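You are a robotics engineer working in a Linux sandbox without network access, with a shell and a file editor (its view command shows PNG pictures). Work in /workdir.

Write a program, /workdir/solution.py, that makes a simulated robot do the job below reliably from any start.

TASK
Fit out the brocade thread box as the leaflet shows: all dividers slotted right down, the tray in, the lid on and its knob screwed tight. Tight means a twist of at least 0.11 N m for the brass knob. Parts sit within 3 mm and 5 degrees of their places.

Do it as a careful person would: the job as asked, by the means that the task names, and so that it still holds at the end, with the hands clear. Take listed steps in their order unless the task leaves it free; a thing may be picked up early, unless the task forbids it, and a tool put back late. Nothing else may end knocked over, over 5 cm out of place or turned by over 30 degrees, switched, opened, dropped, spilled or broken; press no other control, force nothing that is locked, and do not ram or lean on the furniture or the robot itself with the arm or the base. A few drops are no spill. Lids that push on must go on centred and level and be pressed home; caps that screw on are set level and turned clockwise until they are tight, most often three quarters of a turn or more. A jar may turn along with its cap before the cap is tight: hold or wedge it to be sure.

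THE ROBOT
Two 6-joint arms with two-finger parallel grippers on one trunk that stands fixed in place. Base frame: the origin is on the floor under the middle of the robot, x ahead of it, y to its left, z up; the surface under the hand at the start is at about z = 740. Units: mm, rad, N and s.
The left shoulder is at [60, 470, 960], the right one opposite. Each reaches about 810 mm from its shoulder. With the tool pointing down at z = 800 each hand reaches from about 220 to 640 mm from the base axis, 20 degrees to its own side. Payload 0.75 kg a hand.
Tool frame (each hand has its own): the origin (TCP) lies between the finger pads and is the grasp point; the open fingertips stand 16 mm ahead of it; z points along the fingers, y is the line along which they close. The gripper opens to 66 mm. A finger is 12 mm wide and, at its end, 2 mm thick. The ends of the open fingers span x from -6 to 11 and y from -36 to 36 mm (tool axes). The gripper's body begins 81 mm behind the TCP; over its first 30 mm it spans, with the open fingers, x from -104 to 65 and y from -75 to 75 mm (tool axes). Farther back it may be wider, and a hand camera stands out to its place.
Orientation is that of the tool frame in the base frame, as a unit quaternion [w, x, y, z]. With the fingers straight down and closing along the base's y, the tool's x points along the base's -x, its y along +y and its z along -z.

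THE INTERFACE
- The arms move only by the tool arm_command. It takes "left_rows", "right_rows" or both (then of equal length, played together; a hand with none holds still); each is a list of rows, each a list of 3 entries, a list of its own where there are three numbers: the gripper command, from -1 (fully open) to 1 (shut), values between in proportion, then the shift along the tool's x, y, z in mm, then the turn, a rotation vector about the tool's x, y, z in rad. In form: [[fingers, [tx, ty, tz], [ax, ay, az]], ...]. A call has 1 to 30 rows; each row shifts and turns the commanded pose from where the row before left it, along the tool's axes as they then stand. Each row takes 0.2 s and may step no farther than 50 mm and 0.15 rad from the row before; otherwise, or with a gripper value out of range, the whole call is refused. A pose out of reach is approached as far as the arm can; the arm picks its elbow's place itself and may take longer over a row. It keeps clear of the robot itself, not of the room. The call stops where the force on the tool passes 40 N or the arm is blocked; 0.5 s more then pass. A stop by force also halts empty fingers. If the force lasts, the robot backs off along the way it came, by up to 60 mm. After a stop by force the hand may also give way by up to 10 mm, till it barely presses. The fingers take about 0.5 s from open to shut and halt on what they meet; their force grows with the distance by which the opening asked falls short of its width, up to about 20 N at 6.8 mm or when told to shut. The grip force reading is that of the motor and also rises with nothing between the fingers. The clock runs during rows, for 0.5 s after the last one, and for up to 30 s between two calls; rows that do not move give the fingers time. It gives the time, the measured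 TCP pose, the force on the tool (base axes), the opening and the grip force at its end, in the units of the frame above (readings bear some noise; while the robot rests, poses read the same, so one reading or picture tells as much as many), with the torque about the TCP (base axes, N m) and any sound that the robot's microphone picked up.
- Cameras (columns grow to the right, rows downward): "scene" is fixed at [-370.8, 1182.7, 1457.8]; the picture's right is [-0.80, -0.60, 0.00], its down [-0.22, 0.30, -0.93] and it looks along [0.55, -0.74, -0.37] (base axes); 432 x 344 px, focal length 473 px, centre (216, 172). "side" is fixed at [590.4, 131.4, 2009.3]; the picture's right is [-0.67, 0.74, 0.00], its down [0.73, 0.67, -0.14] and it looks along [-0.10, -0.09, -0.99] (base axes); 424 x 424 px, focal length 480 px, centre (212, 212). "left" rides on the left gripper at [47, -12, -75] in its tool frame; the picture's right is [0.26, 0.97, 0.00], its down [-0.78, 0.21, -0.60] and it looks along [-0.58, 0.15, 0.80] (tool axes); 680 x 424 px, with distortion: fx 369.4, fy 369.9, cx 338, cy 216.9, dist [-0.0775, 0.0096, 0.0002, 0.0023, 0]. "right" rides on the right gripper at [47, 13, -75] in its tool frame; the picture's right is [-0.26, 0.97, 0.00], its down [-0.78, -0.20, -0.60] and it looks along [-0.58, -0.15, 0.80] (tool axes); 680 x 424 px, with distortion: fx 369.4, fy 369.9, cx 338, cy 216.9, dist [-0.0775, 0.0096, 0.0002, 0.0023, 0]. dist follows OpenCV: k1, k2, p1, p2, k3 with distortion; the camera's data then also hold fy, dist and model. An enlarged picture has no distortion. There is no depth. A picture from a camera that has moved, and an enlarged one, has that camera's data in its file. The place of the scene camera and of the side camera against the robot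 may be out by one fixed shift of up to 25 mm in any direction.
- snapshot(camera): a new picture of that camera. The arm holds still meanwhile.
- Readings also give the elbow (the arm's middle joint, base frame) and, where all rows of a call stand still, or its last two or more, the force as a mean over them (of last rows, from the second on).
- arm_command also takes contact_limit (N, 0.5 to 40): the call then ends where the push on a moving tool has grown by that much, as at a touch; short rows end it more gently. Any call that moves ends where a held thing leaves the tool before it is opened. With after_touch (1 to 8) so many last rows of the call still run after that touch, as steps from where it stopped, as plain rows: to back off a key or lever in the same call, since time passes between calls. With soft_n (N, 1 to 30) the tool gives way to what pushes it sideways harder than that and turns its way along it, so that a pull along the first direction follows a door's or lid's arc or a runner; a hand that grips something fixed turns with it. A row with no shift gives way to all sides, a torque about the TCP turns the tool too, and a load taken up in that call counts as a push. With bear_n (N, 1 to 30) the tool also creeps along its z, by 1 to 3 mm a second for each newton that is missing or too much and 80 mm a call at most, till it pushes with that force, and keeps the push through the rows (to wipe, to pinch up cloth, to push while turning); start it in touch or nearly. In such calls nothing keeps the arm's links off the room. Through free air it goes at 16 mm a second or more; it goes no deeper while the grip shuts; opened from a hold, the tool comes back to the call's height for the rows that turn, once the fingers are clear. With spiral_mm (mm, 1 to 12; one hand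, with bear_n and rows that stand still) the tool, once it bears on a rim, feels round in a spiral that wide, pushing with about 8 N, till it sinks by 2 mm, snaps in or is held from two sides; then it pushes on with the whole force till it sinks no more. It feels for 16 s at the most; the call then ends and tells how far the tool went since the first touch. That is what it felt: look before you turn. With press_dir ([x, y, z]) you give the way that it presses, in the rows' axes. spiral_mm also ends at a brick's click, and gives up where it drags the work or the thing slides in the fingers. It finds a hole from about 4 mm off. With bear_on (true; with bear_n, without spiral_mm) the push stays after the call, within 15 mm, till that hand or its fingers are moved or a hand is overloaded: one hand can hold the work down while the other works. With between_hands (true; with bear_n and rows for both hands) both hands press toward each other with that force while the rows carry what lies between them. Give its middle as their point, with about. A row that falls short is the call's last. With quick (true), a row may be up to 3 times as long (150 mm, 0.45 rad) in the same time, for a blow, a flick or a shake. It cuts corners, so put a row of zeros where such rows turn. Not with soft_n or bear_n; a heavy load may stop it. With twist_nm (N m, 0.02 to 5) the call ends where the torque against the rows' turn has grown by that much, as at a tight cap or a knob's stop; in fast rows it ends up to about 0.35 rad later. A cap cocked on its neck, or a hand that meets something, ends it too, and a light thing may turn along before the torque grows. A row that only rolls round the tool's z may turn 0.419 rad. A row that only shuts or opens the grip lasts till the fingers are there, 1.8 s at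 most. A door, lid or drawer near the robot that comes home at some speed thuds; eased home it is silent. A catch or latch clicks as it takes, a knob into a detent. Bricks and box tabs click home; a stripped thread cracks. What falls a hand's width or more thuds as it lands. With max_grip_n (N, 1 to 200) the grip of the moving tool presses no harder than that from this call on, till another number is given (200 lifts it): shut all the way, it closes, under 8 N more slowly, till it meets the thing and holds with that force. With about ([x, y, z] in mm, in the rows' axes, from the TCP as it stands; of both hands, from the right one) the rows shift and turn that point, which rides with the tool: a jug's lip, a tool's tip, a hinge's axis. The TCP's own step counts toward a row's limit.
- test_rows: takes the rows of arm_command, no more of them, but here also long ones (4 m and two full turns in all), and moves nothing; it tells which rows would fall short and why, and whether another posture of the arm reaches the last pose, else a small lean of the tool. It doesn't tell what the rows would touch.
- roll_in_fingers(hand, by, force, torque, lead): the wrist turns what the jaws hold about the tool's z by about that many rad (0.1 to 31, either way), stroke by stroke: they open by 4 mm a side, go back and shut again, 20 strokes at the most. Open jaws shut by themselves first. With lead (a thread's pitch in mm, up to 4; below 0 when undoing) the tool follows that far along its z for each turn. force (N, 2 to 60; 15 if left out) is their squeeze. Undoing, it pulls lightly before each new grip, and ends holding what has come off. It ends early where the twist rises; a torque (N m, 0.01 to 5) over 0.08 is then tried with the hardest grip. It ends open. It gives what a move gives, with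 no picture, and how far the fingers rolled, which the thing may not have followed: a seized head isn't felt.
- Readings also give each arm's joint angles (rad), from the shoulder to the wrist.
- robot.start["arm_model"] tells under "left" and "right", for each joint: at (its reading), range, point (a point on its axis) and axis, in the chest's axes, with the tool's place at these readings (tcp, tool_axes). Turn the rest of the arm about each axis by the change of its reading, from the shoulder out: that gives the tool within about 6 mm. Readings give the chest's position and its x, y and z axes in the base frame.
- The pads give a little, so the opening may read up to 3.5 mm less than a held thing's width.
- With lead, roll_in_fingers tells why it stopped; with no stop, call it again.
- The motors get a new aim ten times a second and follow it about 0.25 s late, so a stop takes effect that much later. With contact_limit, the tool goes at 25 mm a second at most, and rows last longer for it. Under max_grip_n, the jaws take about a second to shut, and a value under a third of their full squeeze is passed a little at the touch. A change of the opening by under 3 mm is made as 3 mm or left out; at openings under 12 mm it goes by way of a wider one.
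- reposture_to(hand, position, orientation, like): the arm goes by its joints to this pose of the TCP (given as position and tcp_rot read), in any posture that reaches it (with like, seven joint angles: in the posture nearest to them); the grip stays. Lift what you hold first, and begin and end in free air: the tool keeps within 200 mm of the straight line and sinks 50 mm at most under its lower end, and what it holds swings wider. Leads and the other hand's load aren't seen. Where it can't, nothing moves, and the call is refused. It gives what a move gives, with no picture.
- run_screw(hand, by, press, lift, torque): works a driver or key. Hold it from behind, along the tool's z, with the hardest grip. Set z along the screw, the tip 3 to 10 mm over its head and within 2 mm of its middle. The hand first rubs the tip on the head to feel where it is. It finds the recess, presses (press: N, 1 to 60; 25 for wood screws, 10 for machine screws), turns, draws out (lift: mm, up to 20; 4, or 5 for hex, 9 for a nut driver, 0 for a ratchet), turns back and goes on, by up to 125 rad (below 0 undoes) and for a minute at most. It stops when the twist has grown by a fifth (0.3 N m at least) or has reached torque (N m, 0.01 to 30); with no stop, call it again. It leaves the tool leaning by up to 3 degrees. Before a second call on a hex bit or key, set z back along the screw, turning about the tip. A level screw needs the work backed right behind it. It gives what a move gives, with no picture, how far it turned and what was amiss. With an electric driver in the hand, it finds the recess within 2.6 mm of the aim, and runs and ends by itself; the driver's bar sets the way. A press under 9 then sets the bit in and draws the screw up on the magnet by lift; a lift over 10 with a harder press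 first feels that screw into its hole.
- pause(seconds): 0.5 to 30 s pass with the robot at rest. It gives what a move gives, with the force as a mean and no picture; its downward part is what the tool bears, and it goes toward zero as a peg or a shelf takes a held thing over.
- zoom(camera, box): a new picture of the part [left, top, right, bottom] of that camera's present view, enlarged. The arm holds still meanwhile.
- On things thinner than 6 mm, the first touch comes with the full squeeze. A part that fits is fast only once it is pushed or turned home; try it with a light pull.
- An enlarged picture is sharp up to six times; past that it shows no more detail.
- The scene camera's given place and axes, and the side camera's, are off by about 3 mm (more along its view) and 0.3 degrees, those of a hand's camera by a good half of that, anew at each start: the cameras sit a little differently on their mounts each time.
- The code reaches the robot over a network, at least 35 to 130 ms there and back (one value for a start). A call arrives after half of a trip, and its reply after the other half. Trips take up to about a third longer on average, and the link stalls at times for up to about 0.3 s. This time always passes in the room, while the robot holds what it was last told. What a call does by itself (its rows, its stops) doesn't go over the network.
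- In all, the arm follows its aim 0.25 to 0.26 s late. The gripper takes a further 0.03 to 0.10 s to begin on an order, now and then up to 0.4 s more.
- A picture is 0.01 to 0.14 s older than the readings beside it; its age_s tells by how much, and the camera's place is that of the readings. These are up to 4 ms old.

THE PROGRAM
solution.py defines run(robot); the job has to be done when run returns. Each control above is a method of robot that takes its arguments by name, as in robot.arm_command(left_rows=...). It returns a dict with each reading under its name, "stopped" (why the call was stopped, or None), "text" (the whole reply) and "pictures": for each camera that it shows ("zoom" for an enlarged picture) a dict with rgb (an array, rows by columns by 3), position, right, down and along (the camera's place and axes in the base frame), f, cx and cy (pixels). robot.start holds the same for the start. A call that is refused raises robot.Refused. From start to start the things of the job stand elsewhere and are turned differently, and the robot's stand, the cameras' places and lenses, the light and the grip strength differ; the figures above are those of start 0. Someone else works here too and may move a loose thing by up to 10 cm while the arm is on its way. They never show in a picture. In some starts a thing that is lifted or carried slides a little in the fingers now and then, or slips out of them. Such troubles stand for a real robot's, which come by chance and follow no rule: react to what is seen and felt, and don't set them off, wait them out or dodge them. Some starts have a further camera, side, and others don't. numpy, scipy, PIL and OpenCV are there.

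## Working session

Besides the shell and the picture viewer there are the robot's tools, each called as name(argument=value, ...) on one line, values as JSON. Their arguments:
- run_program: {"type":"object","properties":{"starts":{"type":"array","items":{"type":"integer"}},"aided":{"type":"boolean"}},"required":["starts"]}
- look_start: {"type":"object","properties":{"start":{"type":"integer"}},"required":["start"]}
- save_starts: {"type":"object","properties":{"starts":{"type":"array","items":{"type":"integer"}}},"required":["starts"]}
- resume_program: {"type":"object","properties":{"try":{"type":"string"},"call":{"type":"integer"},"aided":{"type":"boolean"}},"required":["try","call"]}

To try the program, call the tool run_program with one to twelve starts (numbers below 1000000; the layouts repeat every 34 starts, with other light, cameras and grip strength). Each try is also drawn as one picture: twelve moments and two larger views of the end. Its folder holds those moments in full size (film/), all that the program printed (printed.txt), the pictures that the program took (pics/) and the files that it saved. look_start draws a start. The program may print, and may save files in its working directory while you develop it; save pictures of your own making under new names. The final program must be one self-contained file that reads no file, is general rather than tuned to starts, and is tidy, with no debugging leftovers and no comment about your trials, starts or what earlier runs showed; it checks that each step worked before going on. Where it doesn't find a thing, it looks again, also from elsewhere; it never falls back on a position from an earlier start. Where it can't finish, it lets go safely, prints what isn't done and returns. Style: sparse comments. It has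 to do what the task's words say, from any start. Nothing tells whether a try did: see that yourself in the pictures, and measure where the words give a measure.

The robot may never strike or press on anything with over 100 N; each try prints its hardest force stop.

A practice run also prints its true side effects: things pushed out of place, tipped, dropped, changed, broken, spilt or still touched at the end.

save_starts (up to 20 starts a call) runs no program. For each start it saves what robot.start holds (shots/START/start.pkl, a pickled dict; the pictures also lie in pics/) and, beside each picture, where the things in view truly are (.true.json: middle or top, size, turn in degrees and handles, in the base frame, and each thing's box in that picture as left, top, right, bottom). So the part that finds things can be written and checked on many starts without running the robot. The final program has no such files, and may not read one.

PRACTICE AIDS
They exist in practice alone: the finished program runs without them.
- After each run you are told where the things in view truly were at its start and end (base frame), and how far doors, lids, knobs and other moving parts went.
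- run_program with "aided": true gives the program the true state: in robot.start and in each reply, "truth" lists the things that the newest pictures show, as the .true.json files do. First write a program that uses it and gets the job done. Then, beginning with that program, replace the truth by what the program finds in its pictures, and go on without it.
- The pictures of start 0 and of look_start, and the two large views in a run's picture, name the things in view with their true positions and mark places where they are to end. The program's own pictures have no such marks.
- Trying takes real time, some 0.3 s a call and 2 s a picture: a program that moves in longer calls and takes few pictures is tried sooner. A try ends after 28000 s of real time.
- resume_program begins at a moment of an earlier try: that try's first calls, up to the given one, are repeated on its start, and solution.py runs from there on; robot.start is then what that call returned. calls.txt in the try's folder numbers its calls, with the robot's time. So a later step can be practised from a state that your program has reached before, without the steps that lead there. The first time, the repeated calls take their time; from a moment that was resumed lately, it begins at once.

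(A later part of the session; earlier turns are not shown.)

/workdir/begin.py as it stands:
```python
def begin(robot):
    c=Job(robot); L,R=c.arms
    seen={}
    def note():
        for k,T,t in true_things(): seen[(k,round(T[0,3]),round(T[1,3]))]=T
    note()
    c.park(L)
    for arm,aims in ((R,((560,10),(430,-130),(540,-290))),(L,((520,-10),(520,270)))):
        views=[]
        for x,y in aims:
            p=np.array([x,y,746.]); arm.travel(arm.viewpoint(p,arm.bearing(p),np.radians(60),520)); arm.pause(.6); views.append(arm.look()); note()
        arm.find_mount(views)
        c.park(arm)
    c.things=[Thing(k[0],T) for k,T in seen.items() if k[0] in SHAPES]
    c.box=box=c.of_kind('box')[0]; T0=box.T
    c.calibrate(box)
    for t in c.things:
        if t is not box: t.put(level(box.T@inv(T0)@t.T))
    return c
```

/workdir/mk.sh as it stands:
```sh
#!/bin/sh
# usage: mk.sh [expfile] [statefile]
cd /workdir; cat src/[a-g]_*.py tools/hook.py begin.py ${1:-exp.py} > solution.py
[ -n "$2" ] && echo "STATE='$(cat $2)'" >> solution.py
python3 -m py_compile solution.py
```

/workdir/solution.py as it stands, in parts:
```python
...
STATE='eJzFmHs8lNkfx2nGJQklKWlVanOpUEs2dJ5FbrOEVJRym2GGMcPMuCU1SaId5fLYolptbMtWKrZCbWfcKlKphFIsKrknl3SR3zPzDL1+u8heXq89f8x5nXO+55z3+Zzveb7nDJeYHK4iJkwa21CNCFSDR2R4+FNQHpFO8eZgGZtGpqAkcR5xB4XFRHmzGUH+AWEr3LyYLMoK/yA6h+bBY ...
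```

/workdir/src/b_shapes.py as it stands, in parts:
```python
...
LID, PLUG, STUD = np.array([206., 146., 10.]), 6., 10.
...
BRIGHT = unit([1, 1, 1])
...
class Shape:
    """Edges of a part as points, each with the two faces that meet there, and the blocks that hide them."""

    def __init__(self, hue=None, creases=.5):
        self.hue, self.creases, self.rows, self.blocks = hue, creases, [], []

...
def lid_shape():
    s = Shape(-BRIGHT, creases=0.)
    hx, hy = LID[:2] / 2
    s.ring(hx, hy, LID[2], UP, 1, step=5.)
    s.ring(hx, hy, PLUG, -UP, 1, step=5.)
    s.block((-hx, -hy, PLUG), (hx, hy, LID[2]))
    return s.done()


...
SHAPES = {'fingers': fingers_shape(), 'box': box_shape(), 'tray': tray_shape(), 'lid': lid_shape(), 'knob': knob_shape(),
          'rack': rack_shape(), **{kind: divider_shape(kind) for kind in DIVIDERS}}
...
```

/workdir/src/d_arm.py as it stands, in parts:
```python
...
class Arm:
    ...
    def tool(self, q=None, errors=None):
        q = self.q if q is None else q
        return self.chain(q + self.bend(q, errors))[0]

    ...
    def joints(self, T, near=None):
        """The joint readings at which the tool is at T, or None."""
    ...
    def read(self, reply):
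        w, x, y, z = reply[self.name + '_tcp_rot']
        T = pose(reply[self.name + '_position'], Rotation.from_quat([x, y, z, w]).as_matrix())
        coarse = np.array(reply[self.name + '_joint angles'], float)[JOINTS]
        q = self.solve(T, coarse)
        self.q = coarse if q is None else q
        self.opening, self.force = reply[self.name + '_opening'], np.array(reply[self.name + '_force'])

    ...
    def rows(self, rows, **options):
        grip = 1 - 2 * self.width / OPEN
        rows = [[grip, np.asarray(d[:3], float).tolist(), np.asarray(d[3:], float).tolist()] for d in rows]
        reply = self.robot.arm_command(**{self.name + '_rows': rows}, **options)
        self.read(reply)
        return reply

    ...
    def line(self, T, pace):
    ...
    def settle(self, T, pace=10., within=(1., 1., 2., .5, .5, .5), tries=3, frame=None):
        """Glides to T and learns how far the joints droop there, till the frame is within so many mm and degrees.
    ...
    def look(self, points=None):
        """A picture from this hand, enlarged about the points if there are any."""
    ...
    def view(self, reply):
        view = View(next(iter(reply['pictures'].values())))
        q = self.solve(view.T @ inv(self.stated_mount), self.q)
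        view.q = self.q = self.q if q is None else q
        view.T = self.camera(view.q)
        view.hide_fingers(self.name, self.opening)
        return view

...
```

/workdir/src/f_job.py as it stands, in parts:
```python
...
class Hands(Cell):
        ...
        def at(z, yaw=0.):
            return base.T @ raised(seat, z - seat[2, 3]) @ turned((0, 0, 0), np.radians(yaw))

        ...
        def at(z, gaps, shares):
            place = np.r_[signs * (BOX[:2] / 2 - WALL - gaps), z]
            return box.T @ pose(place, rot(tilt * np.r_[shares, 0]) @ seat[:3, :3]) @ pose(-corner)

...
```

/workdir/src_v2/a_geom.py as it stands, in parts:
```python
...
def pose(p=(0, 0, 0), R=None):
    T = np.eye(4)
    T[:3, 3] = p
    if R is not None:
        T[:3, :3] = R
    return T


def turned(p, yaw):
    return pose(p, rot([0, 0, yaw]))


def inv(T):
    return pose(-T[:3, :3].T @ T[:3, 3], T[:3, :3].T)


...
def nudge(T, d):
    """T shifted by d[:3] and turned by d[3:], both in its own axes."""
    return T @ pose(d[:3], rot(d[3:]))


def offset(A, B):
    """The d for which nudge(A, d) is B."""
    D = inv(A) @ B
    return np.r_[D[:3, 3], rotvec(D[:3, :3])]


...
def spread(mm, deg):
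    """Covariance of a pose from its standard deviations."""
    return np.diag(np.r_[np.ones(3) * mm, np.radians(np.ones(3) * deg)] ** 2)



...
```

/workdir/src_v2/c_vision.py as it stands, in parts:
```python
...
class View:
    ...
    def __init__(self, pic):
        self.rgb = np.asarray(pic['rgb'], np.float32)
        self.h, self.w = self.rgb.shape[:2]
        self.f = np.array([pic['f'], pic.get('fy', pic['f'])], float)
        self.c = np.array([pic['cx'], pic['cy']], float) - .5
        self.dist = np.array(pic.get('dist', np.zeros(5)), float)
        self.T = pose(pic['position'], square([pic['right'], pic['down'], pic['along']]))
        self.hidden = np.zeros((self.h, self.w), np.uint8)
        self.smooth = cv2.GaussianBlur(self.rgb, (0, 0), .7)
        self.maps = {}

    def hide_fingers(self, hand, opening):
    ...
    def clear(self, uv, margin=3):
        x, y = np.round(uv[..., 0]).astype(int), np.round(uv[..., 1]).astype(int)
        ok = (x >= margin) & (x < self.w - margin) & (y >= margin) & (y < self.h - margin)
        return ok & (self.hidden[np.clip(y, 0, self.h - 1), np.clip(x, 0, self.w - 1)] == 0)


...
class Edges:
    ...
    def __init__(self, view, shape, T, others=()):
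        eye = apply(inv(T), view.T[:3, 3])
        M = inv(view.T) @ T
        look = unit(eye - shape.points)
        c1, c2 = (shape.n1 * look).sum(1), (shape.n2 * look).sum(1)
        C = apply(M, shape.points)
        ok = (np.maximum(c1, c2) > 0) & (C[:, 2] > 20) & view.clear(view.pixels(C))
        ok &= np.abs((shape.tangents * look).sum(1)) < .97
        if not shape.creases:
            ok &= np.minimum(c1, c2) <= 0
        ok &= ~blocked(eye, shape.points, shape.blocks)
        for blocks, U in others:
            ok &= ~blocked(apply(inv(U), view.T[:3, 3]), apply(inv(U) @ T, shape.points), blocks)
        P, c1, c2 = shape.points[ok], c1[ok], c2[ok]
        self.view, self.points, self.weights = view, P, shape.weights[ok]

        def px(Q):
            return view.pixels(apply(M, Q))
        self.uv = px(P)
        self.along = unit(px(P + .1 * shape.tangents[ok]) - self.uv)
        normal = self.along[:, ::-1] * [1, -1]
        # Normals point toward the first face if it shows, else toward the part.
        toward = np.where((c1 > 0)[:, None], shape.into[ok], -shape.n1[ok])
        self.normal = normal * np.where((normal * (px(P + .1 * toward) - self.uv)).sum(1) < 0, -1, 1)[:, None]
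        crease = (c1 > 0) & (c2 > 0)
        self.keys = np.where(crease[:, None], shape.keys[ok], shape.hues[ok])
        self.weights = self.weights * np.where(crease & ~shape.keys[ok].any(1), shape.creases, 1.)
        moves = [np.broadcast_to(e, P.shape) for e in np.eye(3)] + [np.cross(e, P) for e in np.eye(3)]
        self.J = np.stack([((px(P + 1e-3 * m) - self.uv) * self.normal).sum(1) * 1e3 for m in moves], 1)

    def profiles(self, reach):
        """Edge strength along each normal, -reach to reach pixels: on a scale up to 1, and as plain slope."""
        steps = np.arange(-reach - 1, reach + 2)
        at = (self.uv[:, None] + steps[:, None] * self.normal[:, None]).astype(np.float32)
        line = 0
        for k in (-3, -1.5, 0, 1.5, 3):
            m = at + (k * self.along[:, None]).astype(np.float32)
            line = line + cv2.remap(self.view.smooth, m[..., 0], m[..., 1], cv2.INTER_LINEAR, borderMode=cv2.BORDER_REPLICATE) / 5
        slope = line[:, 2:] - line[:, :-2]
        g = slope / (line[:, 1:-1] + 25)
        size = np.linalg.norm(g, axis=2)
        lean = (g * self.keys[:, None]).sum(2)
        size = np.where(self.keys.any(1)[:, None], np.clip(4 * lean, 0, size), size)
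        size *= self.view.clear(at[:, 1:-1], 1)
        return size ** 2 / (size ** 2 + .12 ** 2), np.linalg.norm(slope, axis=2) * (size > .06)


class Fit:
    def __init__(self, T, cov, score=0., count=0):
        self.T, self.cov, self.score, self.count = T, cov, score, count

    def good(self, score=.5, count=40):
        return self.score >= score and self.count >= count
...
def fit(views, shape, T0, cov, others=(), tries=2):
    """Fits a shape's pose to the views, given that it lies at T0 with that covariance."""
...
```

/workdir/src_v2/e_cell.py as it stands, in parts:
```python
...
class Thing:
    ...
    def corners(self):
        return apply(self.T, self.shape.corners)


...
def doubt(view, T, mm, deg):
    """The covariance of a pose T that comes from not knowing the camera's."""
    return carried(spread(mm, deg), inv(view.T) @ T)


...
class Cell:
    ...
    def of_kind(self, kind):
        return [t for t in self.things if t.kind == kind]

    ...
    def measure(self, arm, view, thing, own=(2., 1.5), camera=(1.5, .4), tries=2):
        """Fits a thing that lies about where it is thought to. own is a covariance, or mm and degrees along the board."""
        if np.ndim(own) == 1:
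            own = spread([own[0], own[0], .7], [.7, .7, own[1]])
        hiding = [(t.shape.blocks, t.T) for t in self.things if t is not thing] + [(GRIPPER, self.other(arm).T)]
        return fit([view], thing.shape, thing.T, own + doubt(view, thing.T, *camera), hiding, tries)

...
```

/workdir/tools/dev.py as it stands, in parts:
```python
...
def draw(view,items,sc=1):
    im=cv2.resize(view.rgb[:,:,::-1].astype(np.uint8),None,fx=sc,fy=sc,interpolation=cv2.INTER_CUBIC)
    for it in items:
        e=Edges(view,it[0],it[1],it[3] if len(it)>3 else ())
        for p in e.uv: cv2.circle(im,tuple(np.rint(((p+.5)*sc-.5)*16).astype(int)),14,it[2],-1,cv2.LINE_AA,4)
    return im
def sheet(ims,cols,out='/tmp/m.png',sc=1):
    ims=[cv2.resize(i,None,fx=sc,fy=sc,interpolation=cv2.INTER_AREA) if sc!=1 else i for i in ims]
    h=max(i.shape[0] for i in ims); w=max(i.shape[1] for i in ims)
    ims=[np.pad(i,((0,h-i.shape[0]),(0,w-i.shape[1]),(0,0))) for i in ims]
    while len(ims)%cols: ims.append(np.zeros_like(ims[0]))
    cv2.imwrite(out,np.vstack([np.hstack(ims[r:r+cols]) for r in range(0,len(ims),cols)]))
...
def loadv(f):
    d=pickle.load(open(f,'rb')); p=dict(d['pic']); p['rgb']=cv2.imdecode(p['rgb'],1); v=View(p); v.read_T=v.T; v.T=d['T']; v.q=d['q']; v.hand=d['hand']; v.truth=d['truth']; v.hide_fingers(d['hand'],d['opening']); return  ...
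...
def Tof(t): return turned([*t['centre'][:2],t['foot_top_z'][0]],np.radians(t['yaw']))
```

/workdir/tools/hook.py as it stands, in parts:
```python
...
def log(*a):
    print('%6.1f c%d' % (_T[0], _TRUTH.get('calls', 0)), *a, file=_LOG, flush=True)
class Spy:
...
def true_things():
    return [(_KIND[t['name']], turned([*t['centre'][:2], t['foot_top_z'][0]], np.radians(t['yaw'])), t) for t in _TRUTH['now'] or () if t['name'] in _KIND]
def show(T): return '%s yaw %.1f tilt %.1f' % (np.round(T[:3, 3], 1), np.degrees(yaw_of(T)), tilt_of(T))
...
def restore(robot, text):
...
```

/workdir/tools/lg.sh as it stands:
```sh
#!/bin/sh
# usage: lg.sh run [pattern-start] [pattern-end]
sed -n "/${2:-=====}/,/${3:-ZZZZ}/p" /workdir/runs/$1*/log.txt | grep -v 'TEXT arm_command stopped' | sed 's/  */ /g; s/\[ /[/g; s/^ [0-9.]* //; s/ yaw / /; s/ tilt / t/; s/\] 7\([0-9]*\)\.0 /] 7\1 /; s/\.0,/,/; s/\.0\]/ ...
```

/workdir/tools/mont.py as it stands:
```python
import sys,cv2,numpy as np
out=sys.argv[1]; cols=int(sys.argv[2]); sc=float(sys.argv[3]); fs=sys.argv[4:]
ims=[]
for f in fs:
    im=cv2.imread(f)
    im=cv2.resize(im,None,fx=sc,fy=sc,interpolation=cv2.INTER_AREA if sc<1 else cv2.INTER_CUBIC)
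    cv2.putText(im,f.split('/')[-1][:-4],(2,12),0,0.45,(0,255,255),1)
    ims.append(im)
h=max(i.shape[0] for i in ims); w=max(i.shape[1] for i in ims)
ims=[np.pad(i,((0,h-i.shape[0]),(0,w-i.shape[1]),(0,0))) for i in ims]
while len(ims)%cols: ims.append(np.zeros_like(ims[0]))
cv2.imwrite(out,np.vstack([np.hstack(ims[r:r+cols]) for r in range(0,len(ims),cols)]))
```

View /tmp/m.png

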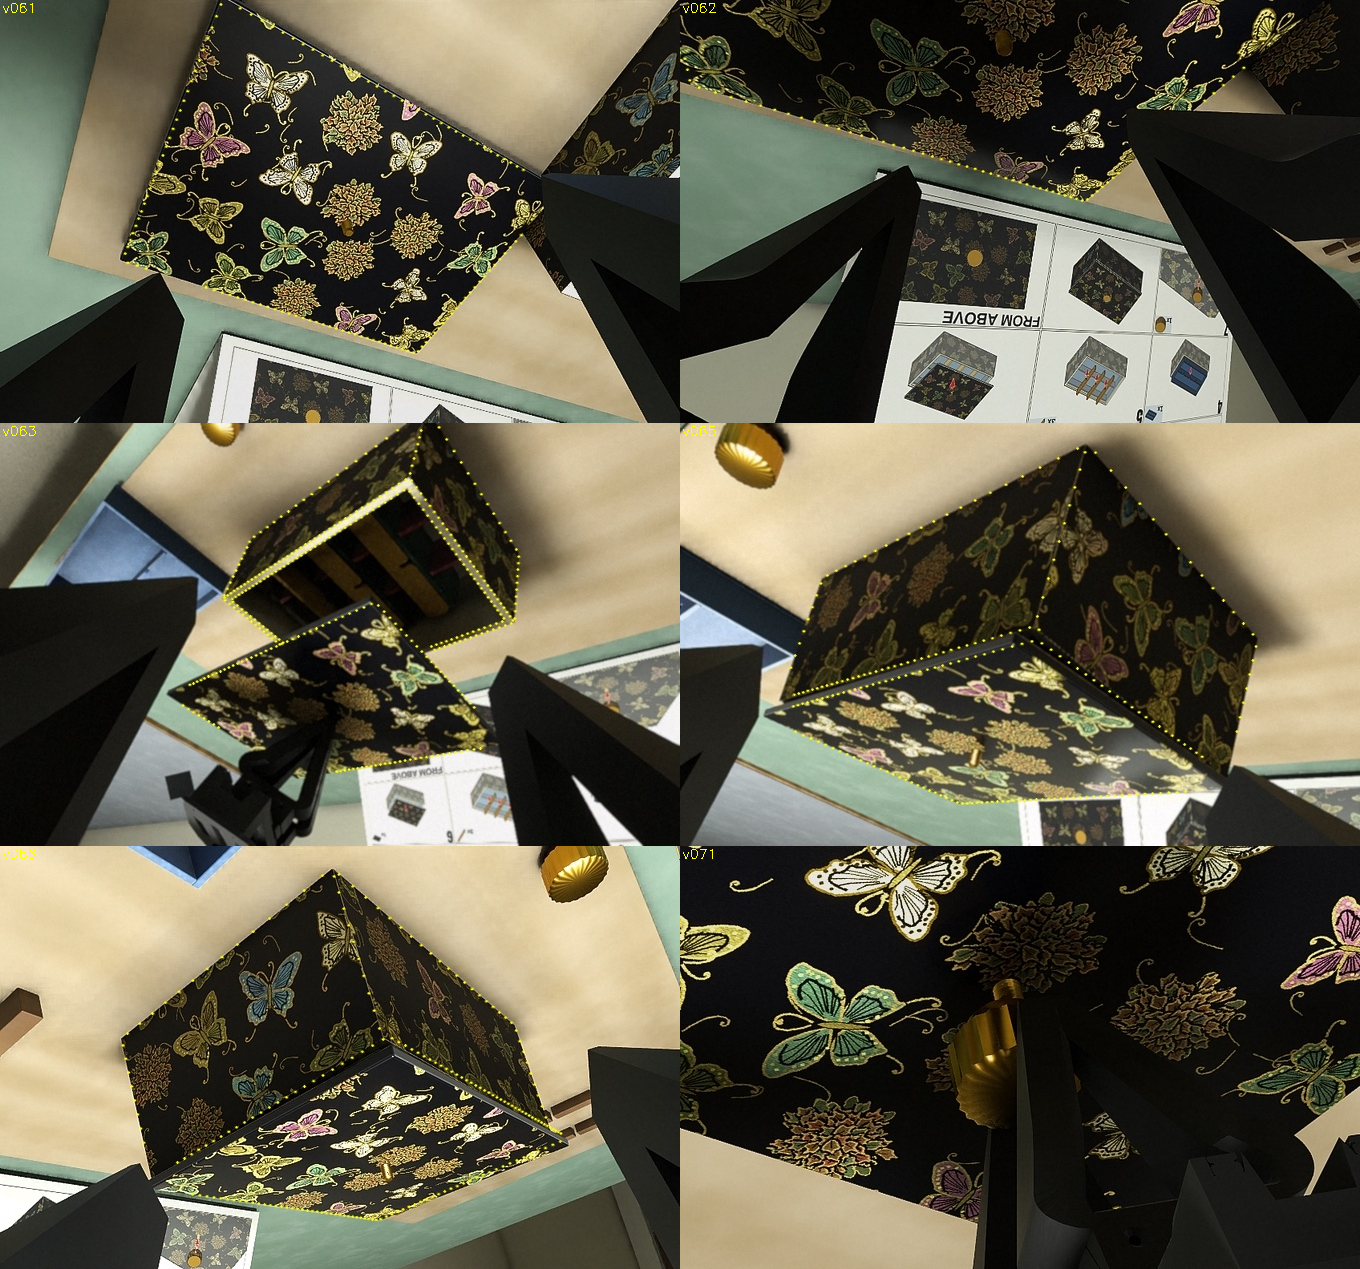

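```bash
cd /workdir && cat > exp4.py <<'E'
def run(robot):
    robot=Spy(robot); c=restore(robot,STATE); L,R=c.arms; lid=c.lid; knob=c.of_kind('knob')[0]; arm=knob.carrier
    def tell(s,r=None):
        R.look(knob.corners())
        log(s, show(arm.T), arm.force, arm.opening, r and r['left_ft_torque'], [(t['centre'], t['foot_top_z'], t['yaw'], t['tilt']) for k, _, t in true_things() if k in ('knob', 'lid')])
    tell('start')
    arm.settle(pose((-2.5,1,0))@arm.tool(arm.goal),5,(.6,.6,2,1,1,1),5); tell('shifted')
    r=arm.rows([np.zeros(6)]*10,bear_n=4); tell('bear',r)
    for i in range(4):
        r=robot.roll_in_fingers(hand=arm.name,by=6.3 if i<2 else 20,lead=1.,torque=.15); arm.read(r); tell('roll',r)
        print(r['text'])
E
./mk.sh exp4.py runs/023_start28/state0442.b64
```

```text
(no output)
```

resume_program(try="023_start28", call=442, aided=true)

```text
start 28: the program ran to its end; ended at 1110 s after 13 calls; force stops 0; side effects: none; picture: runs/024_start28/film.png
truly, at the start (base frame, mm): low divider middle [315.0, 350.0, 757.0], turned -90.0 degrees; cross divider middle [355.0, 350.0, 766.0], turned -90.0 degrees; low divider middle [395.0, 350.0, 757.0], turned -90.0 degrees; cross divider middle [435.0, 350.0, 766.0], turned -90.0 degrees; long divider middle [475.0, 350.0, 766.0], turned -90.0 degrees; low divider middle [515.0, 350.0, 757.0], turned -90.0 degrees; cross divider middle [555.0, 350.0, 766.0], turned -90.0 degrees; long divider middle [595.0, 350.0, 766.0], turned -90.0 degrees; lift-out tray middle [365.0, -170.0, 759.0], turned -87.0 degrees; brocade lid middle [545.0, -170.0, 768.0], turned -92.0 degrees; brass knob middle [286.0, 6.0, 755.0], turned -95.0 degrees; brocade thread box middle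 [475.0, 90.0, 785.0], turned -90.0 degrees; cartonnage board middle [455.0, 90.0, 749.0], turned -90.0 degrees
truly, at the end (base frame, mm): cross divider middle [428.0, 82.0, 770.0], turned 0.0 degrees; low divider middle [427.0, 22.0, 791.0], turned 0.0 degrees; cross divider middle [427.0, 35.0, 770.0], turned 0.0 degrees; long divider middle [449.0, 35.0, 770.0], turned -90.0 degrees; low divider middle [426.0, -24.0, 791.0], turned 0.0 degrees; cross divider middle [427.0, -12.0, 770.0], turned 0.0 degrees; long divider middle [406.0, 35.0, 770.0], turned -90.0 degrees; lift-out tray middle [330.0, -222.0, 759.0], turned -87.0 degrees; brocade lid middle [419.0, 36.0, 831.0], turned -91.0 degrees; brass knob middle [420.0, 36.0, 844.0], turned 18.0 degrees; brocade thread box middle [428.0, 35.0, 785.0], turned -90.0 degrees; cartonnage board middle [456.0, 90.0, 749.0], turned -90.0 degrees; thread box leaflet middle [769.0, 12.0, 873.0], turned -91.0 degrees
1.0, 0.0], [0.0, 0.0, 1.0]]
fingers rolled: 6.301
strokes: 4
t: 980.6
left_position: [429.7, 42.9, 863.3]
left_tcp_rot: [0.03, 0.513, 0.857, -0.033]
left_force: [-0.4, 0.3, -0.7]
left_mean force: [-0.11, 0.1, -0.29]
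left_ft_torque: [0.01, 0.04, 0.0]
left_opening: 38.8
left_grip_force: 0.1
left_joint angles: [0.841, 0.799, 0.0, 0.986, 0.047, 1.279, -0.25]
left_elbow: [231.0, 279.1, 1126.0]
right_position: [296.4, -141.8, 1049.5]
right_tcp_rot: [0.207, -0.466, 0.848, 0.143]
right_force: [-0.1, -0.1, -0.2]
right_mean force: [-0.19, -0.1, -0.06]
right_ft_torque: [0.01, -0.01, -0.01]
right_opening: 65.7
right_grip_force: 0.1
right_joint angles: [0.897, -0.157, 0.0, 1.868, 0.124, 0.937, -0.155]
right_elbow: [67.0, -461.0, 1266.0]
chest position: [0.0, 0.0, 960.0]
chest axes: [[1.0, 0.0, 0.0], [0.0, 1.0, 0.0], [0.0, 0.0, 1.0]]
fingers rolled: 6.301
strokes: 4
t: 1073.0
left_position: [419.1, 36.1, 848.9]
left_tcp_rot: [0.032, 0.965, -0.258, 0.027]
left_force: [1.3, -2.8, 0.8]
left_mean force: [1.93, -3.53, 1.38]
left_ft_torque: [-0.07, -0.05, -0.02]
left_opening: 65.4
left_grip_force: 0.0
left_joint angles: [0.873, 0.805, 0.0, 1.026, 0.021, 1.23, -2.8]
left_elbow: [225.8, 273.0, 1125.0]
right_position: [296.4, -141.8, 1049.5]
right_tcp_rot: [0.207, -0.466, 0.848, 0.143]
right_force: [0.2, -0.5, 0.3]
right_mean force: [0.2, 0.06, 0.07]
right_ft_torque: [-0.02, 0.02, 0.0]
right_opening: 65.7
right_grip_force: 0.0
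right_joint angles: [0.897, -0.157, 0.0, 1.868, 0.124, 0.937, -0.155]
right_elbow: [67.0, -461.0, 1266.0]
chest position: [0.0, 0.0, 960.0]
chest axes: [[1.0, 0.0, 0.0], [0.0, 1.0, 0.0], [0.0, 0.0, 1.0]]
fingers rolled: 10.629
strokes: 6
t: 1109.6
left_position: [423.8, 41.1, 852.6]
left_tcp_rot: [0.031, 0.664, 0.747, -0.011]
left_force: [0.4, -0.4, 0.9]
left_ft_torque: [-0.09, -0.06, 0.01]
left_opening: 65.4
left_grip_force: 0.1
left_joint angles: [0.862, 0.81, 0.0, 1.002, 0.014, 1.265, -0.595]
left_elbow: [228.0, 274.1, 1123.9]
right_position: [296.4, -141.8, 1049.5]
right_tcp_rot: [0.207, -0.466, 0.848, 0.143]
right_force: [-0.1, 0.3, -0.5]
right_ft_torque: [0.0, 0.01, -0.03]
right_opening: 65.7
right_grip_force: 0.0
right_joint angles: [0.897, -0.157, 0.0, 1.868, 0.124, 0.937, -0.155]
right_elbow: [67.0, -461.0, 1266.0]
chest position: [0.0, 0.0, 960.0]
chest axes: [[1.0, 0.0, 0.0], [0.0, 1.0, 0.0], [0.0, 0.0, 1.0]]
stopped: the force on the tool changed by as much as was asked; the commanded pose is now the measured one
fingers rolled: 0.0
strokes: 0
```

```bash
cd /workdir && sh tools/lg.sh 024 start | cut -c1-260; grep -v -E '^(left|right|chest)' runs/024_start28/printed.txt; cat runs/024_start28/calls.txt | tail -13;  rm -f /tmp/m.png; python3 tools/mont.py /tmp/m.png 3 .66 runs/024_start28/v0{73,74,75,76,77,78}.jpg
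```

```text
c443 start [430.6 29.1 862.6] 119.7 t174.0 [-2.5 2.2 -0.5] 25.1 None [([430, 33.0, 831], [818.0, 845.0], -88.0, 3), ([433.0, 32.0, 850.0], [841.0, 860.0], -90.0, 2)]
c445 shifted [430.3 30.3 861.7] 119.4 t174.1 [2.3 -2.5 6.6] 25.1 None [([430, 33.0, 831], [818.0, 844.0], -88.0, 3), ([433.0, 33.0, 850.0], [840.0, 860.0], -91.0, 4)]
c447 bear [430.5 30.1 861.6] 119.4 t173.9 [2.3 -1.3 5.6] 25.1 [0.08, 0.1, -0.01] [([430, 33.0, 831], [818.0, 844.0], -88.0, 3), ([433.0, 33.0, 850.0], [840.0, 860.0], -91
c448 TEXT roll_in_fingers fingers rolled: 6.301 | strokes: 4
c449 roll [426. 30. 866.2] 119.4 t173.9 [0.4 -0.6 -0.5] 65.7 [0.04, -0.08, 0.02] [([429, 33.0, 831], [818.0, 844.0], -89.0, 3), ([430.0, 33.0, 847.0], [837.0, 856.0], -10
c450 TEXT roll_in_fingers fingers rolled: 6.301 | strokes: 4
c451 roll [425.9 30.8 863.4] 119.2 t173.7 [-0.4 0.3 -0.7] 38.8 [0.01, 0.04, 0] [([429, 34.0, 831.0], [818.0, 845.0], -91.0, 3), ([429.0, 34.0, 846.0], [836.0, 855.0], -10
1073.0 c452 TEXT roll_in_fingers fingers rolled: 10.629 | strokes: 6
1073.0 c453 roll [414.9 23.8 849.2] -28.9 t173.4 [1.3 -2.8 0.8] 65.4 [-0.07, -0.05, -0.02] [([423, 37.0, 831], [818.0, 845.0], -92.0, 3), ([423.0, 37.0, 844.0], [834.0, 8
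1109.6 c454 STOPPED roll_in_fingers the force on the tool changed by as much as was asked; the commanded pose is now the measured one
1109.6 c454 TEXT roll_in_fingers stopped: the force on the tool changed by as much as was asked; the commanded pose is now the measured one | fingers rolled: 0.0 | stroke
1109.6 c455 roll [419.9 28.8 852.8] 97.5 t174.3 [0.4 -0.4 0.9] 65.4 [-0.09, -0.06, 0.01] [([419, 36.0, 831], [818.0, 845.0], -91.0, 3), ([420.0, 36.0, 844.0], [834.0, 854
t: 952.5
fingers rolled: 6.301
strokes: 4
t: 980.6
fingers rolled: 6.301
strokes: 4
t: 1073.0
fingers rolled: 10.629
strokes: 6
t: 1109.6
stopped: the force on the tool changed by as much as was asked; the commanded pose is now the measured one
fingers rolled: 0.0
strokes: 0
443 902.5 s zoom
444 905.1 s arm_command
445 905.2 s zoom
446 907.8 s arm_command
447 907.9 s zoom
448 952.5 s roll_in_fingers
449 952.6 s zoom
450 980.6 s roll_in_fingers
451 980.6 s zoom
452 1073.0 s roll_in_fingers
453 1073.0 s zoom
454 1109.6 s roll_in_fingers
455 1109.6 s zoom
```

View /tmp/m.png

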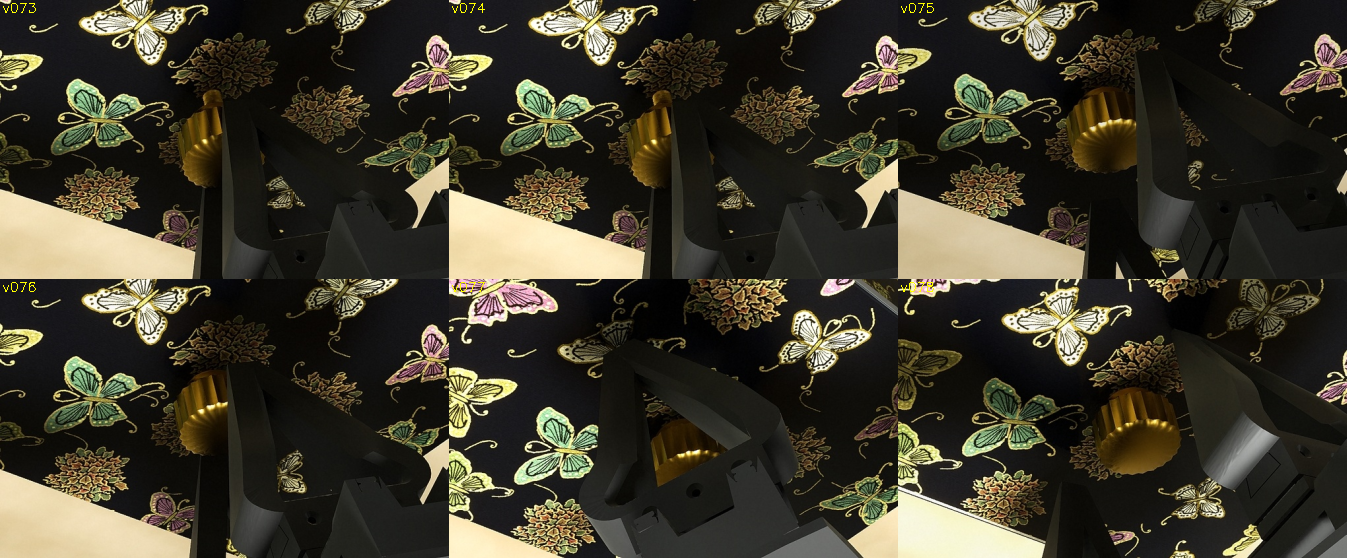

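```bash
cd /workdir && python3 - <<'E'
import pickle,numpy as np
np.set_printoptions(precision=1,suppress=True,linewidth=200)
J=pickle.load(open('runs/023_start28/joints.pkl','rb'))
for i,j in enumerate(J):
    if j[0]=='right' and j[7]>2 and (10<i<30 or 112<i<140): print(i,j[7],(j[2]-j[1])*1e3,(j[3]@(j[2]-j[1]))[:3],j[4])
E
```

```text
11 6 [ -2.1  14.3  14.   19.6  -6.3 -15. ] [-3.9 -1.3 -9.1] [0.1, 0.6, -3.4]
12 11 [ -2.5  -8.4   9.3   8.8  -4.1 -11.6] [-0.2 -0.6  2.5] [-4.3, -5.7, -0.3]
13 10 [-2.   9.5 -5.   4.5  7.3  0.1] [-0.3 -0.9 -4.4] [-0.2, 0.0, 0.4]
14 13 [-1.9 10.  -7.   8.3 10.9 -0.7] [-0.8 -0.4 -4.3] [0.0, 0.1, 1.1]
15 13 [-1.8  9.6 -1.7  7.7 -2.4 -0.7] [ 0.2 -0.1 -5. ] [4.0, 4.4, -0.6]
16 10 [-2.   5.5 -0.  11.4  7.3 -8.4] [-1.5 -0.9 -3.6] [-1.6, -1.5, -1.2]
17 10 [ 1.2  5.8  0.1  8.5  3.9 -2.9] [-2.4  0.3 -3.7] [0.4, 0.5, -0.4]
18 10 [ 0.5  8.   1.5 12.1  7.4 -7.6] [-3.3 -0.5 -5.7] [-3.0, -2.8, -0.6]
19 10 [ 1.2  7.3  1.2 10.9 -0.2 -5.6] [-2.3  0.7 -4.7] [-0.7, -0.1, -1.1]
20 7 [ 0.6 12.9  3.9 10.7 -0.8 -3.7] [-2.8 -0.6 -9.1] [1.0, 1.0, -0.3]
21 17 [ -1.3   9.6 -10.2   3.5   5.2   0.3] [ 0.6  0.5 -2.5] [2.6, 3.5, -0.6]
22 7 [ 0.6 14.3 -6.   6.1  8.6 -2.3] [-2.2 -0.1 -7. ] [1.5, 2.4, -0.9]
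23 13 [ 1.7  6.5 -9.1  4.   6.5  3.8] [-1.2  1.5 -1. ] [1.5, 3.0, 0.0]
24 15 [-0.9 11.2  1.7  7.3  0.8 -4.3] [-1.8 -1.2 -7.4] [1.8, 1.7, -1.4]
26 5 [-1.8 30.6 -2.9  7.5  3.2 -5.7] [ -2.1  -2.2 -18.1] [1.9, 2.1, -2.1]
27 3 [ -0.3  35.3 -10.3   2.6   9.    6.2] [ -1.5  -1.1 -19. ] [0.5, 0.2, -2.1]
28 11 [ -6.2   1.    1.8  11.6  -1.3 -13.8] [ 0.6 -0.4 -0.7] [2.1, 3.5, 1.4]
29 10 [ -5.3  -3.2   7.7  11.2  -1.2 -10. ] [-0.7 -1.5 -1.3] [0.3, -0.7, -0.8]
114 11 [ -1.6  17.2  -3.4  26.2   7.3 -14.6] [-3.5  0.5 -9. ] [1.6, 1.4, -2.9]
115 5 [ -0.7  31.8  11.4  22.7  -2.4 -10.5] [ -6.   -0.1 -21.7] [0.8, 0.9, -4.4]
116 10 [ -0.7   6.2 -10.9  10.3  11.7  -1.7] [-1.3  0.5 -1. ] [-2.2, -3.8, -2.6]
117 10 [ -0.9  19.4 -14.6  10.3  14.1  -0.8] [-1.1  0.5 -8.1] [2.5, 2.2, -1.2]
118 20 [-1.3 13.4 -2.   8.9  2.1 -3.1] [-0.9 -0.8 -8.2] [0.2, 1.2, -2.9]
119 10 [-0.8 15.7 -6.4  6.2  5.1  1. ] [-0.6 -0.4 -8.2] [2.1, 3.8, -2.9]
120 12 [-4.5 14.7 -5.8  7.7 12.2 -5.8] [ 0.5 -3.  -8.4] [-0.8, -2.1, -3.3]
121 10 [ -3.7  17.3 -11.7   8.6  11.4  -6.6] [ 0.8 -1.5 -7.9] [0.6, 2.3, -3.4]
122 7 [-11.1  22.6 -11.4   2.1   6.2  -0. ] [  5.5  -4.3 -10.7] [5.8, 5.2, -1.1]
123 14 [ -2.8  14.6 -14.7  11.2   7.1  -7.6] [ 0.7  0.7 -4.5] [1.9, 3.2, -1.6]
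124 7 [  1.6  18.5 -14.    8.3  10.3  -0.5] [-1.8  1.1 -7.5] [0.5, 2.0, -1.9]
125 11 [-1.8  7.8 -7.3  7.6  5.2  0.6] [ 0.1  0.  -2.8] [1.9, 3.5, -1.9]
127 5 [ -0.7  34.4 -13.3   4.2   9.9  -0.4] [ -0.8  -1.  -17.6] [0.2, 0.4, -2.5]
129 22 [-24.2   7.7   1.5  27.6  -9.6 -23.2] [ 2.3  0.  -2.3] [2.2, 1.7, 1.2]
132 22 [ -2.3 -11.   -6.7   9.3   7.2  -2.3] [1.4 1.8 6.6] [0.1, -0.8, 0.9]
133 10 [ -0.6   3.    0.5  26.7   2.9 -14.1] [-0.1  1.6  0.5] [2.3, 0.8, 0.4]
134 9 [ -7.8 -14.8  12.   11.1  -0.1  -4.7] [-1.3 -3.7  1.5] [-1.6, -2.9, -1.4]
135 10 [-3.7 -4.1  7.3  6.1 -4.9 -4. ] [-0.2 -1.2 -0.6] [-1.0, -2.0, -1.4]
```

```bash
cd /workdir && python3 - <<'E'
s=open('src/c_vision.py').read()
s=s.replace("""        size *= self.view.clear(at[:, 1:-1], 1)
        return size ** 2 / (size ** 2 + .12 ** 2), np.linalg.norm(slope, axis=2) * (size > .06)
""","""        size *= self.view.clear(at[:, 1:-1], 1)
        strength = size ** 2 / (size ** 2 + .12 ** 2)
        if self.dark:
            # A glint or the pattern on a dark part has more dark beyond it; its outline has not.
            gray = np.pad(line.mean(2), ((0, 0), (3, 0)), 'edge')
            beyond = np.minimum(np.minimum(gray[:, :-5], gray[:, 1:-4]), gray[:, 2:-3])
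            strength *= np.clip(beyond / self.view.light * 3 - .8, 0, 1)
        return strength, np.linalg.norm(slope, axis=2) * (size > .06)
""")
s=s.replace("self.view, self.points, self.weights = view, P, shape.weights[ok]","self.view, self.points, self.weights, self.dark = view, P, shape.weights[ok], shape.dark")
s=s.replace("        self.maps = {}\n","        self.light = np.percentile(self.rgb[::4, ::4].mean(2), 85)\n        self.maps = {}\n")
open('src/c_vision.py','w').write(s)
s=open('src/b_shapes.py').read()
s=s.replace("""    def __init__(self, hue=None, creases=.5):
        self.hue, self.creases, self.rows, self.blocks = hue, creases, [], []""","""    def __init__(self, hue=None, creases=.5, dark=False):
        self.hue, self.creases, self.dark, self.rows, self.blocks = hue, creases, dark, [], []""")
s=s.replace("s = Shape(-BRIGHT, creases=0.)\n    hx, hy = LID[:2] / 2","s = Shape(-BRIGHT, creases=0., dark=True)\n    hx, hy = LID[:2] / 2 - .2")
open('src/b_shapes.py','w').write(s)
E
cat > /tmp/t.py <<'E'
exec(open('/workdir/tools/dev.py').read())
ims=[]
W=turned((475,84.4,745.3),np.radians(-91))@inv(turned((475,90,746),np.radians(-90)))
for r,n in (('020',22),('020',23),('020',24),('021',22),('022',57),('023',61),('023',62),('023',63),('022',58)):
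    v=loadv('/workdir/runs/%s_start28/v%03d.pkl'%(r,n)); t=[t for t in v.truth if t['name']=='brocade lid'][0]
    T=W@turned([*t['centre'][:2],t['centre'][2]-10],np.radians(t['yaw']))
    o=[(SHAPES['box'].blocks,W@Tof(b)) for b in v.truth if 'thread box'==b['name'][-10:]]
    for dark in (False,True):
        SHAPES['lid'].dark=dark; out=[]
        for k in range(3):
            d=np.random.default_rng(k).normal(size=6)*[2,2,.5,0,0,.01]
            f=fit([v],SHAPES['lid'],nudge(T,d),spread([4,4,.7] if n not in(63,58) else 2.5,[.7,.7,2] if n not in(63,58) else 1.5)+doubt(v,T,.8,.15),o); d=offset(T,f.T); out.append('%.2f %s %s'%(f.score,d[:3].round(1),np.degrees(d[3:]).round(1)))
        print(r,n,dark,' | '.join(out))
    ims.append(draw(v,[(SHAPES['lid'],f.T,(0,255,255),o)]))
sheet([ims[i] for i in (4,5,7,8)],2)
E
rm -f /tmp/m.png; python3 /tmp/t.py
```

```text
020 22 False 0.72 [-1.4  5.7 -0.8] [-1.1  0.   0.2] | 0.71 [-1.5  5.8 -0.9] [-1.1  0.1  0.2] | 0.72 [-1.8  6.5 -1.5] [-0.9  0.1  0.2]
020 22 True 0.59 [ 6.2 -6.8  2.6] [ 2.9 -0.5 -0.5] | 0.58 [ 6.1 -6.7  2.4] [ 3.  -0.5 -0.5] | 0.43 [ 5.2 -9.4  1.5] [0.2 0.9 0.1]
020 23 False 0.83 [-0.5  6.2 -0.3] [-1.2 -0.4 -0.6] | 0.83 [-0.5  6.3 -0.3] [-1.1 -0.4 -0.6] | 0.83 [-0.5  6.3 -0.3] [-1.2 -0.4 -0.6]
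020 23 True 0.59 [-0.5  0.7  0.6] [0.1 0.2 0.1] | 0.59 [-0.5  0.8  0.6] [0.1 0.2 0.1] | 0.59 [-0.5  0.7  0.6] [0.1 0.2 0.1]
020 24 False 0.81 [ 2.8 -0.9  2. ] [1.  0.3 0.3] | 0.83 [-1.9  3.4 -1.2] [-0.9 -0.   0.1] | 0.83 [-1.9  3.5 -1.4] [-0.9 -0.   0.1]
020 24 True 0.74 [ 2.6 -1.   2.3] [0.8 0.1 0. ] | 0.74 [ 2.6 -1.   2.2] [0.9 0.1 0.1] | 0.74 [ 2.6 -0.9  2.1] [0.9 0.1 0.1]
021 22 False 0.89 [ 0.6  2.8 -0.9] [-1.4 -0.3 -0.1] | 0.89 [ 0.6  2.8 -0.9] [-1.4 -0.3 -0.1] | 0.89 [ 0.6  2.8 -1. ] [-1.4 -0.2 -0.1]
021 22 True 0.69 [ 0.5 -2.2  1.7] [ 1.2 -0.6 -0.3] | 0.69 [ 0.5 -2.1  1.7] [ 1.2 -0.5 -0.3] | 0.69 [ 0.5 -2.1  1.6] [ 1.2 -0.5 -0.3]
022 57 False 0.81 [ 2.6 -1.8  2.1] [0.9 0.2 0.4] | 0.84 [-2.   2.6 -1.3] [-1.  -0.   0.2] | 0.76 [-0.4  0.9  0.1] [-0.3 -0.1  0.1]
022 57 True 0.76 [ 2.4 -1.8  2.3] [0.9 0.  0.2] | 0.76 [ 2.4 -1.8  2.1] [0.9 0.1 0.2] | 0.76 [ 2.3 -1.8  2. ] [1.  0.1 0.2]
023 61 False 0.84 [-2.   2.8 -1.7] [-0.8 -0.1  0.3] | 0.84 [-2.   2.9 -1.8] [-0.7 -0.   0.3] | 0.84 [-2.1  2.9 -1.9] [-0.7  0.   0.3]
023 61 True 0.73 [ 2.4 -1.9  2.7] [0.6 0.2 0.2] | 0.73 [ 2.4 -1.8  2.6] [0.7 0.2 0.2] | 0.73 [ 2.5 -1.8  2.5] [0.7 0.2 0.3]
023 62 False 0.84 [-0.2  0.5  0.4] [0.1 0.  0.4] | 0.84 [-0.4  0.8  0.2] [0.  0.1 0.5] | 0.84 [-0.6  0.9  0. ] [0.1 0.1 0.5]
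023 62 True 0.76 [-0.5  0.6  0.4] [-0.  -0.   0.3] | 0.76 [-0.6  0.9  0.2] [-0.1  0.   0.4] | 0.77 [-0.8  1.   0. ] [-0.   0.   0.4]
023 63 False 0.62 [-0.1  0.6 -0.3] [ 1.1 -0.2 -0.3] | 0.62 [ 0.2  0.9 -0.6] [ 1.1 -0.2 -0.3] | 0.61 [-0.1  0.6 -0.3] [ 1.1 -0.2 -0.3]
023 63 True 0.54 [-0.3  0.5 -0.2] [ 1.  -0.1 -0.2] | 0.54 [ 0.1  0.8 -0.5] [ 1.1 -0.2 -0.3] | 0.54 [-0.3  0.4 -0.2] [ 1.  -0.1 -0.2]
022 58 False 0.72 [-3.9  3.3 -2.6] [-1.  -0.4  0.1] | 0.72 [-3.7  3.5 -3. ] [-0.9 -0.4  0.1] | 0.72 [-3.9  3.3 -2.6] [-1.  -0.4  0.1]
022 58 True 0.58 [-1.1 -4.8  0.5] [ 2.9 -0.   0.4] | 0.58 [-0.9 -4.3 -0.3] [ 3.2 -0.   0.4] | 0.58 [-1.1 -4.8  0.5] [2.9 0.  0.4]
```

View /tmp/m.png

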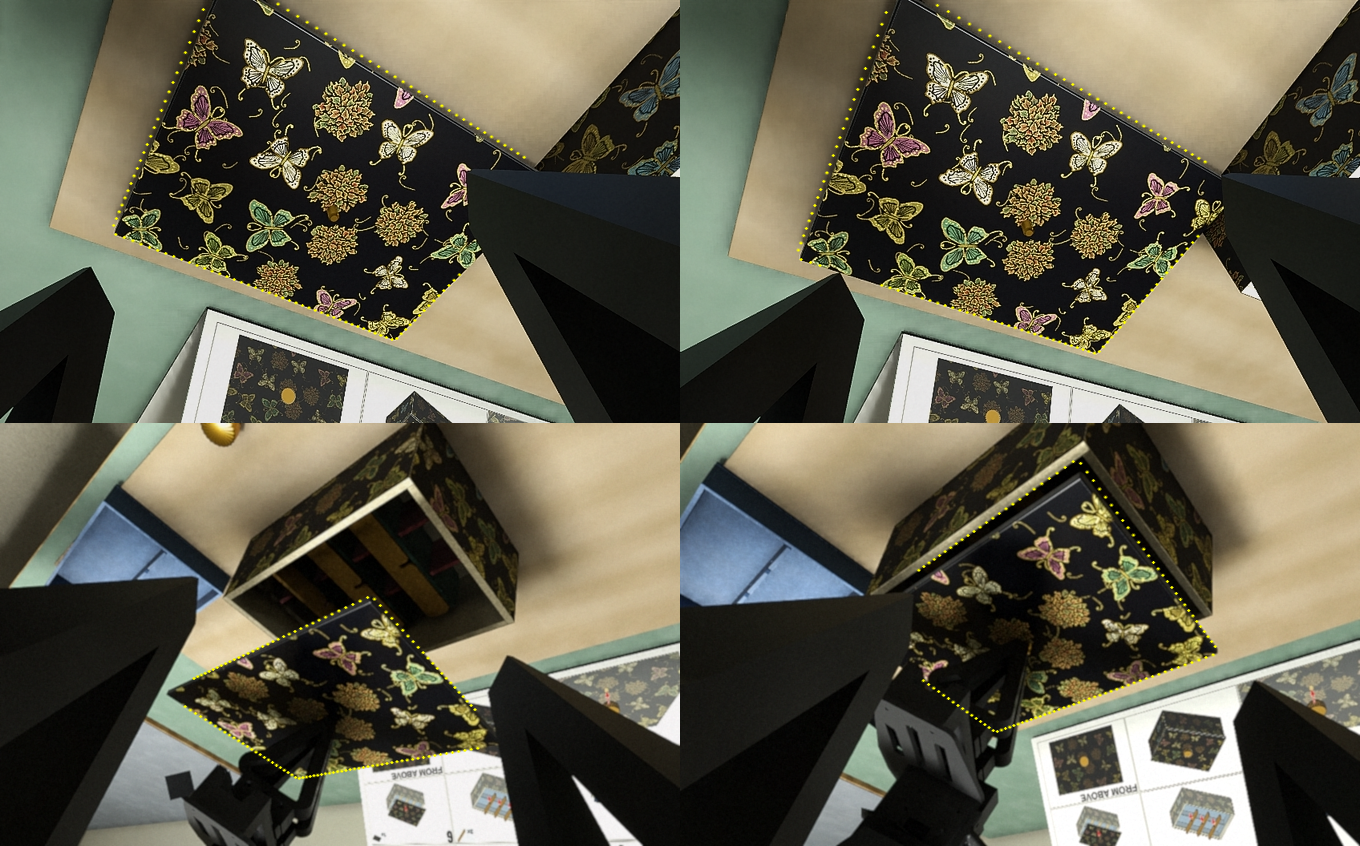

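```bash
cd /workdir && sed -i 's/    s.ring(hx, hy, PLUG, -UP, 1, step=5.)/    s.ring(hx, hy, PLUG, -UP, 1, step=5., weight=.3)/' src/b_shapes.py && sed -i 's/own = spread(\[own\[0\], own\[0\], .7\], \[.7, .7, own\[1\]\])/own = spread([own[0], own[0], .4], [.15, .15, own[1]])/' src/e_cell.py && sed -i 's/\[4,4,.7\]/[4,4,.4]/; s/\[.7,.7,2\]/[.15,.15,2]/; s/for dark in (False,True)/for dark in (True,)/' /tmp/t.py && python3 /tmp/t.py
```

```text
020 22 True 0.63 [1.5 1.6 0.6] [-0.  -0.   0.1] | 0.63 [1.4 1.7 0.5] [-0.  -0.   0.1] | 0.63 [1.4 1.7 0.4] [ 0.  -0.   0.1]
020 23 True 0.76 [-0.5  1.   0.5] [0.1 0.1 0.1] | 0.76 [-0.5  1.1  0.5] [0.1 0.1 0. ] | 0.76 [-0.5  0.9  0.5] [0.1 0.1 0.1]
020 24 True 0.83 [ 2.6 -1.   2.7] [0.3 0.1 0.1] | 0.82 [ 2.6 -1.   2.7] [0.3 0.1 0.1] | 0.82 [ 2.6 -0.9  2.6] [0.3 0.1 0.1]
021 22 True 0.73 [0.5 0.2 0.5] [-0.  -0.   0.1] | 0.73 [0.5 0.3 0.4] [-0.  -0.   0.1] | 0.73 [0.5 0.3 0.3] [0.  0.  0.1]
022 57 True 0.84 [ 2.4 -1.9  2.7] [0.3 0.1 0.3] | 0.84 [ 2.4 -1.8  2.6] [0.3 0.1 0.3] | 0.83 [ 2.4 -1.8  2.5] [0.3 0.1 0.3]
023 61 True 0.82 [ 2.3 -1.8  2.8] [0.3 0.1 0.2] | 0.82 [ 2.3 -1.7  2.7] [0.3 0.1 0.2] | 0.81 [ 2.2 -1.7  2.6] [0.3 0.1 0.2]
023 62 True 0.76 [-0.5  0.6  0.4] [-0.  -0.   0.4] | 0.76 [-0.7  0.8  0.2] [-0.   0.   0.4] | 0.77 [-0.9  1.  -0. ] [0.  0.  0.4]
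023 63 True 0.54 [-0.2  0.5 -0.3] [ 1.  -0.1 -0.3] | 0.54 [ 0.2  0.9 -0.6] [ 1.1 -0.2 -0.3] | 0.54 [-0.3  0.4 -0.2] [ 1.  -0.1 -0.2]
022 58 True 0.58 [-0.9 -4.7  0.5] [2.8 0.1 0.5] | 0.58 [-0.7 -4.2 -0.3] [3.1 0.1 0.5] | 0.58 [-0.9 -4.7  0.4] [2.8 0.1 0.6]
```

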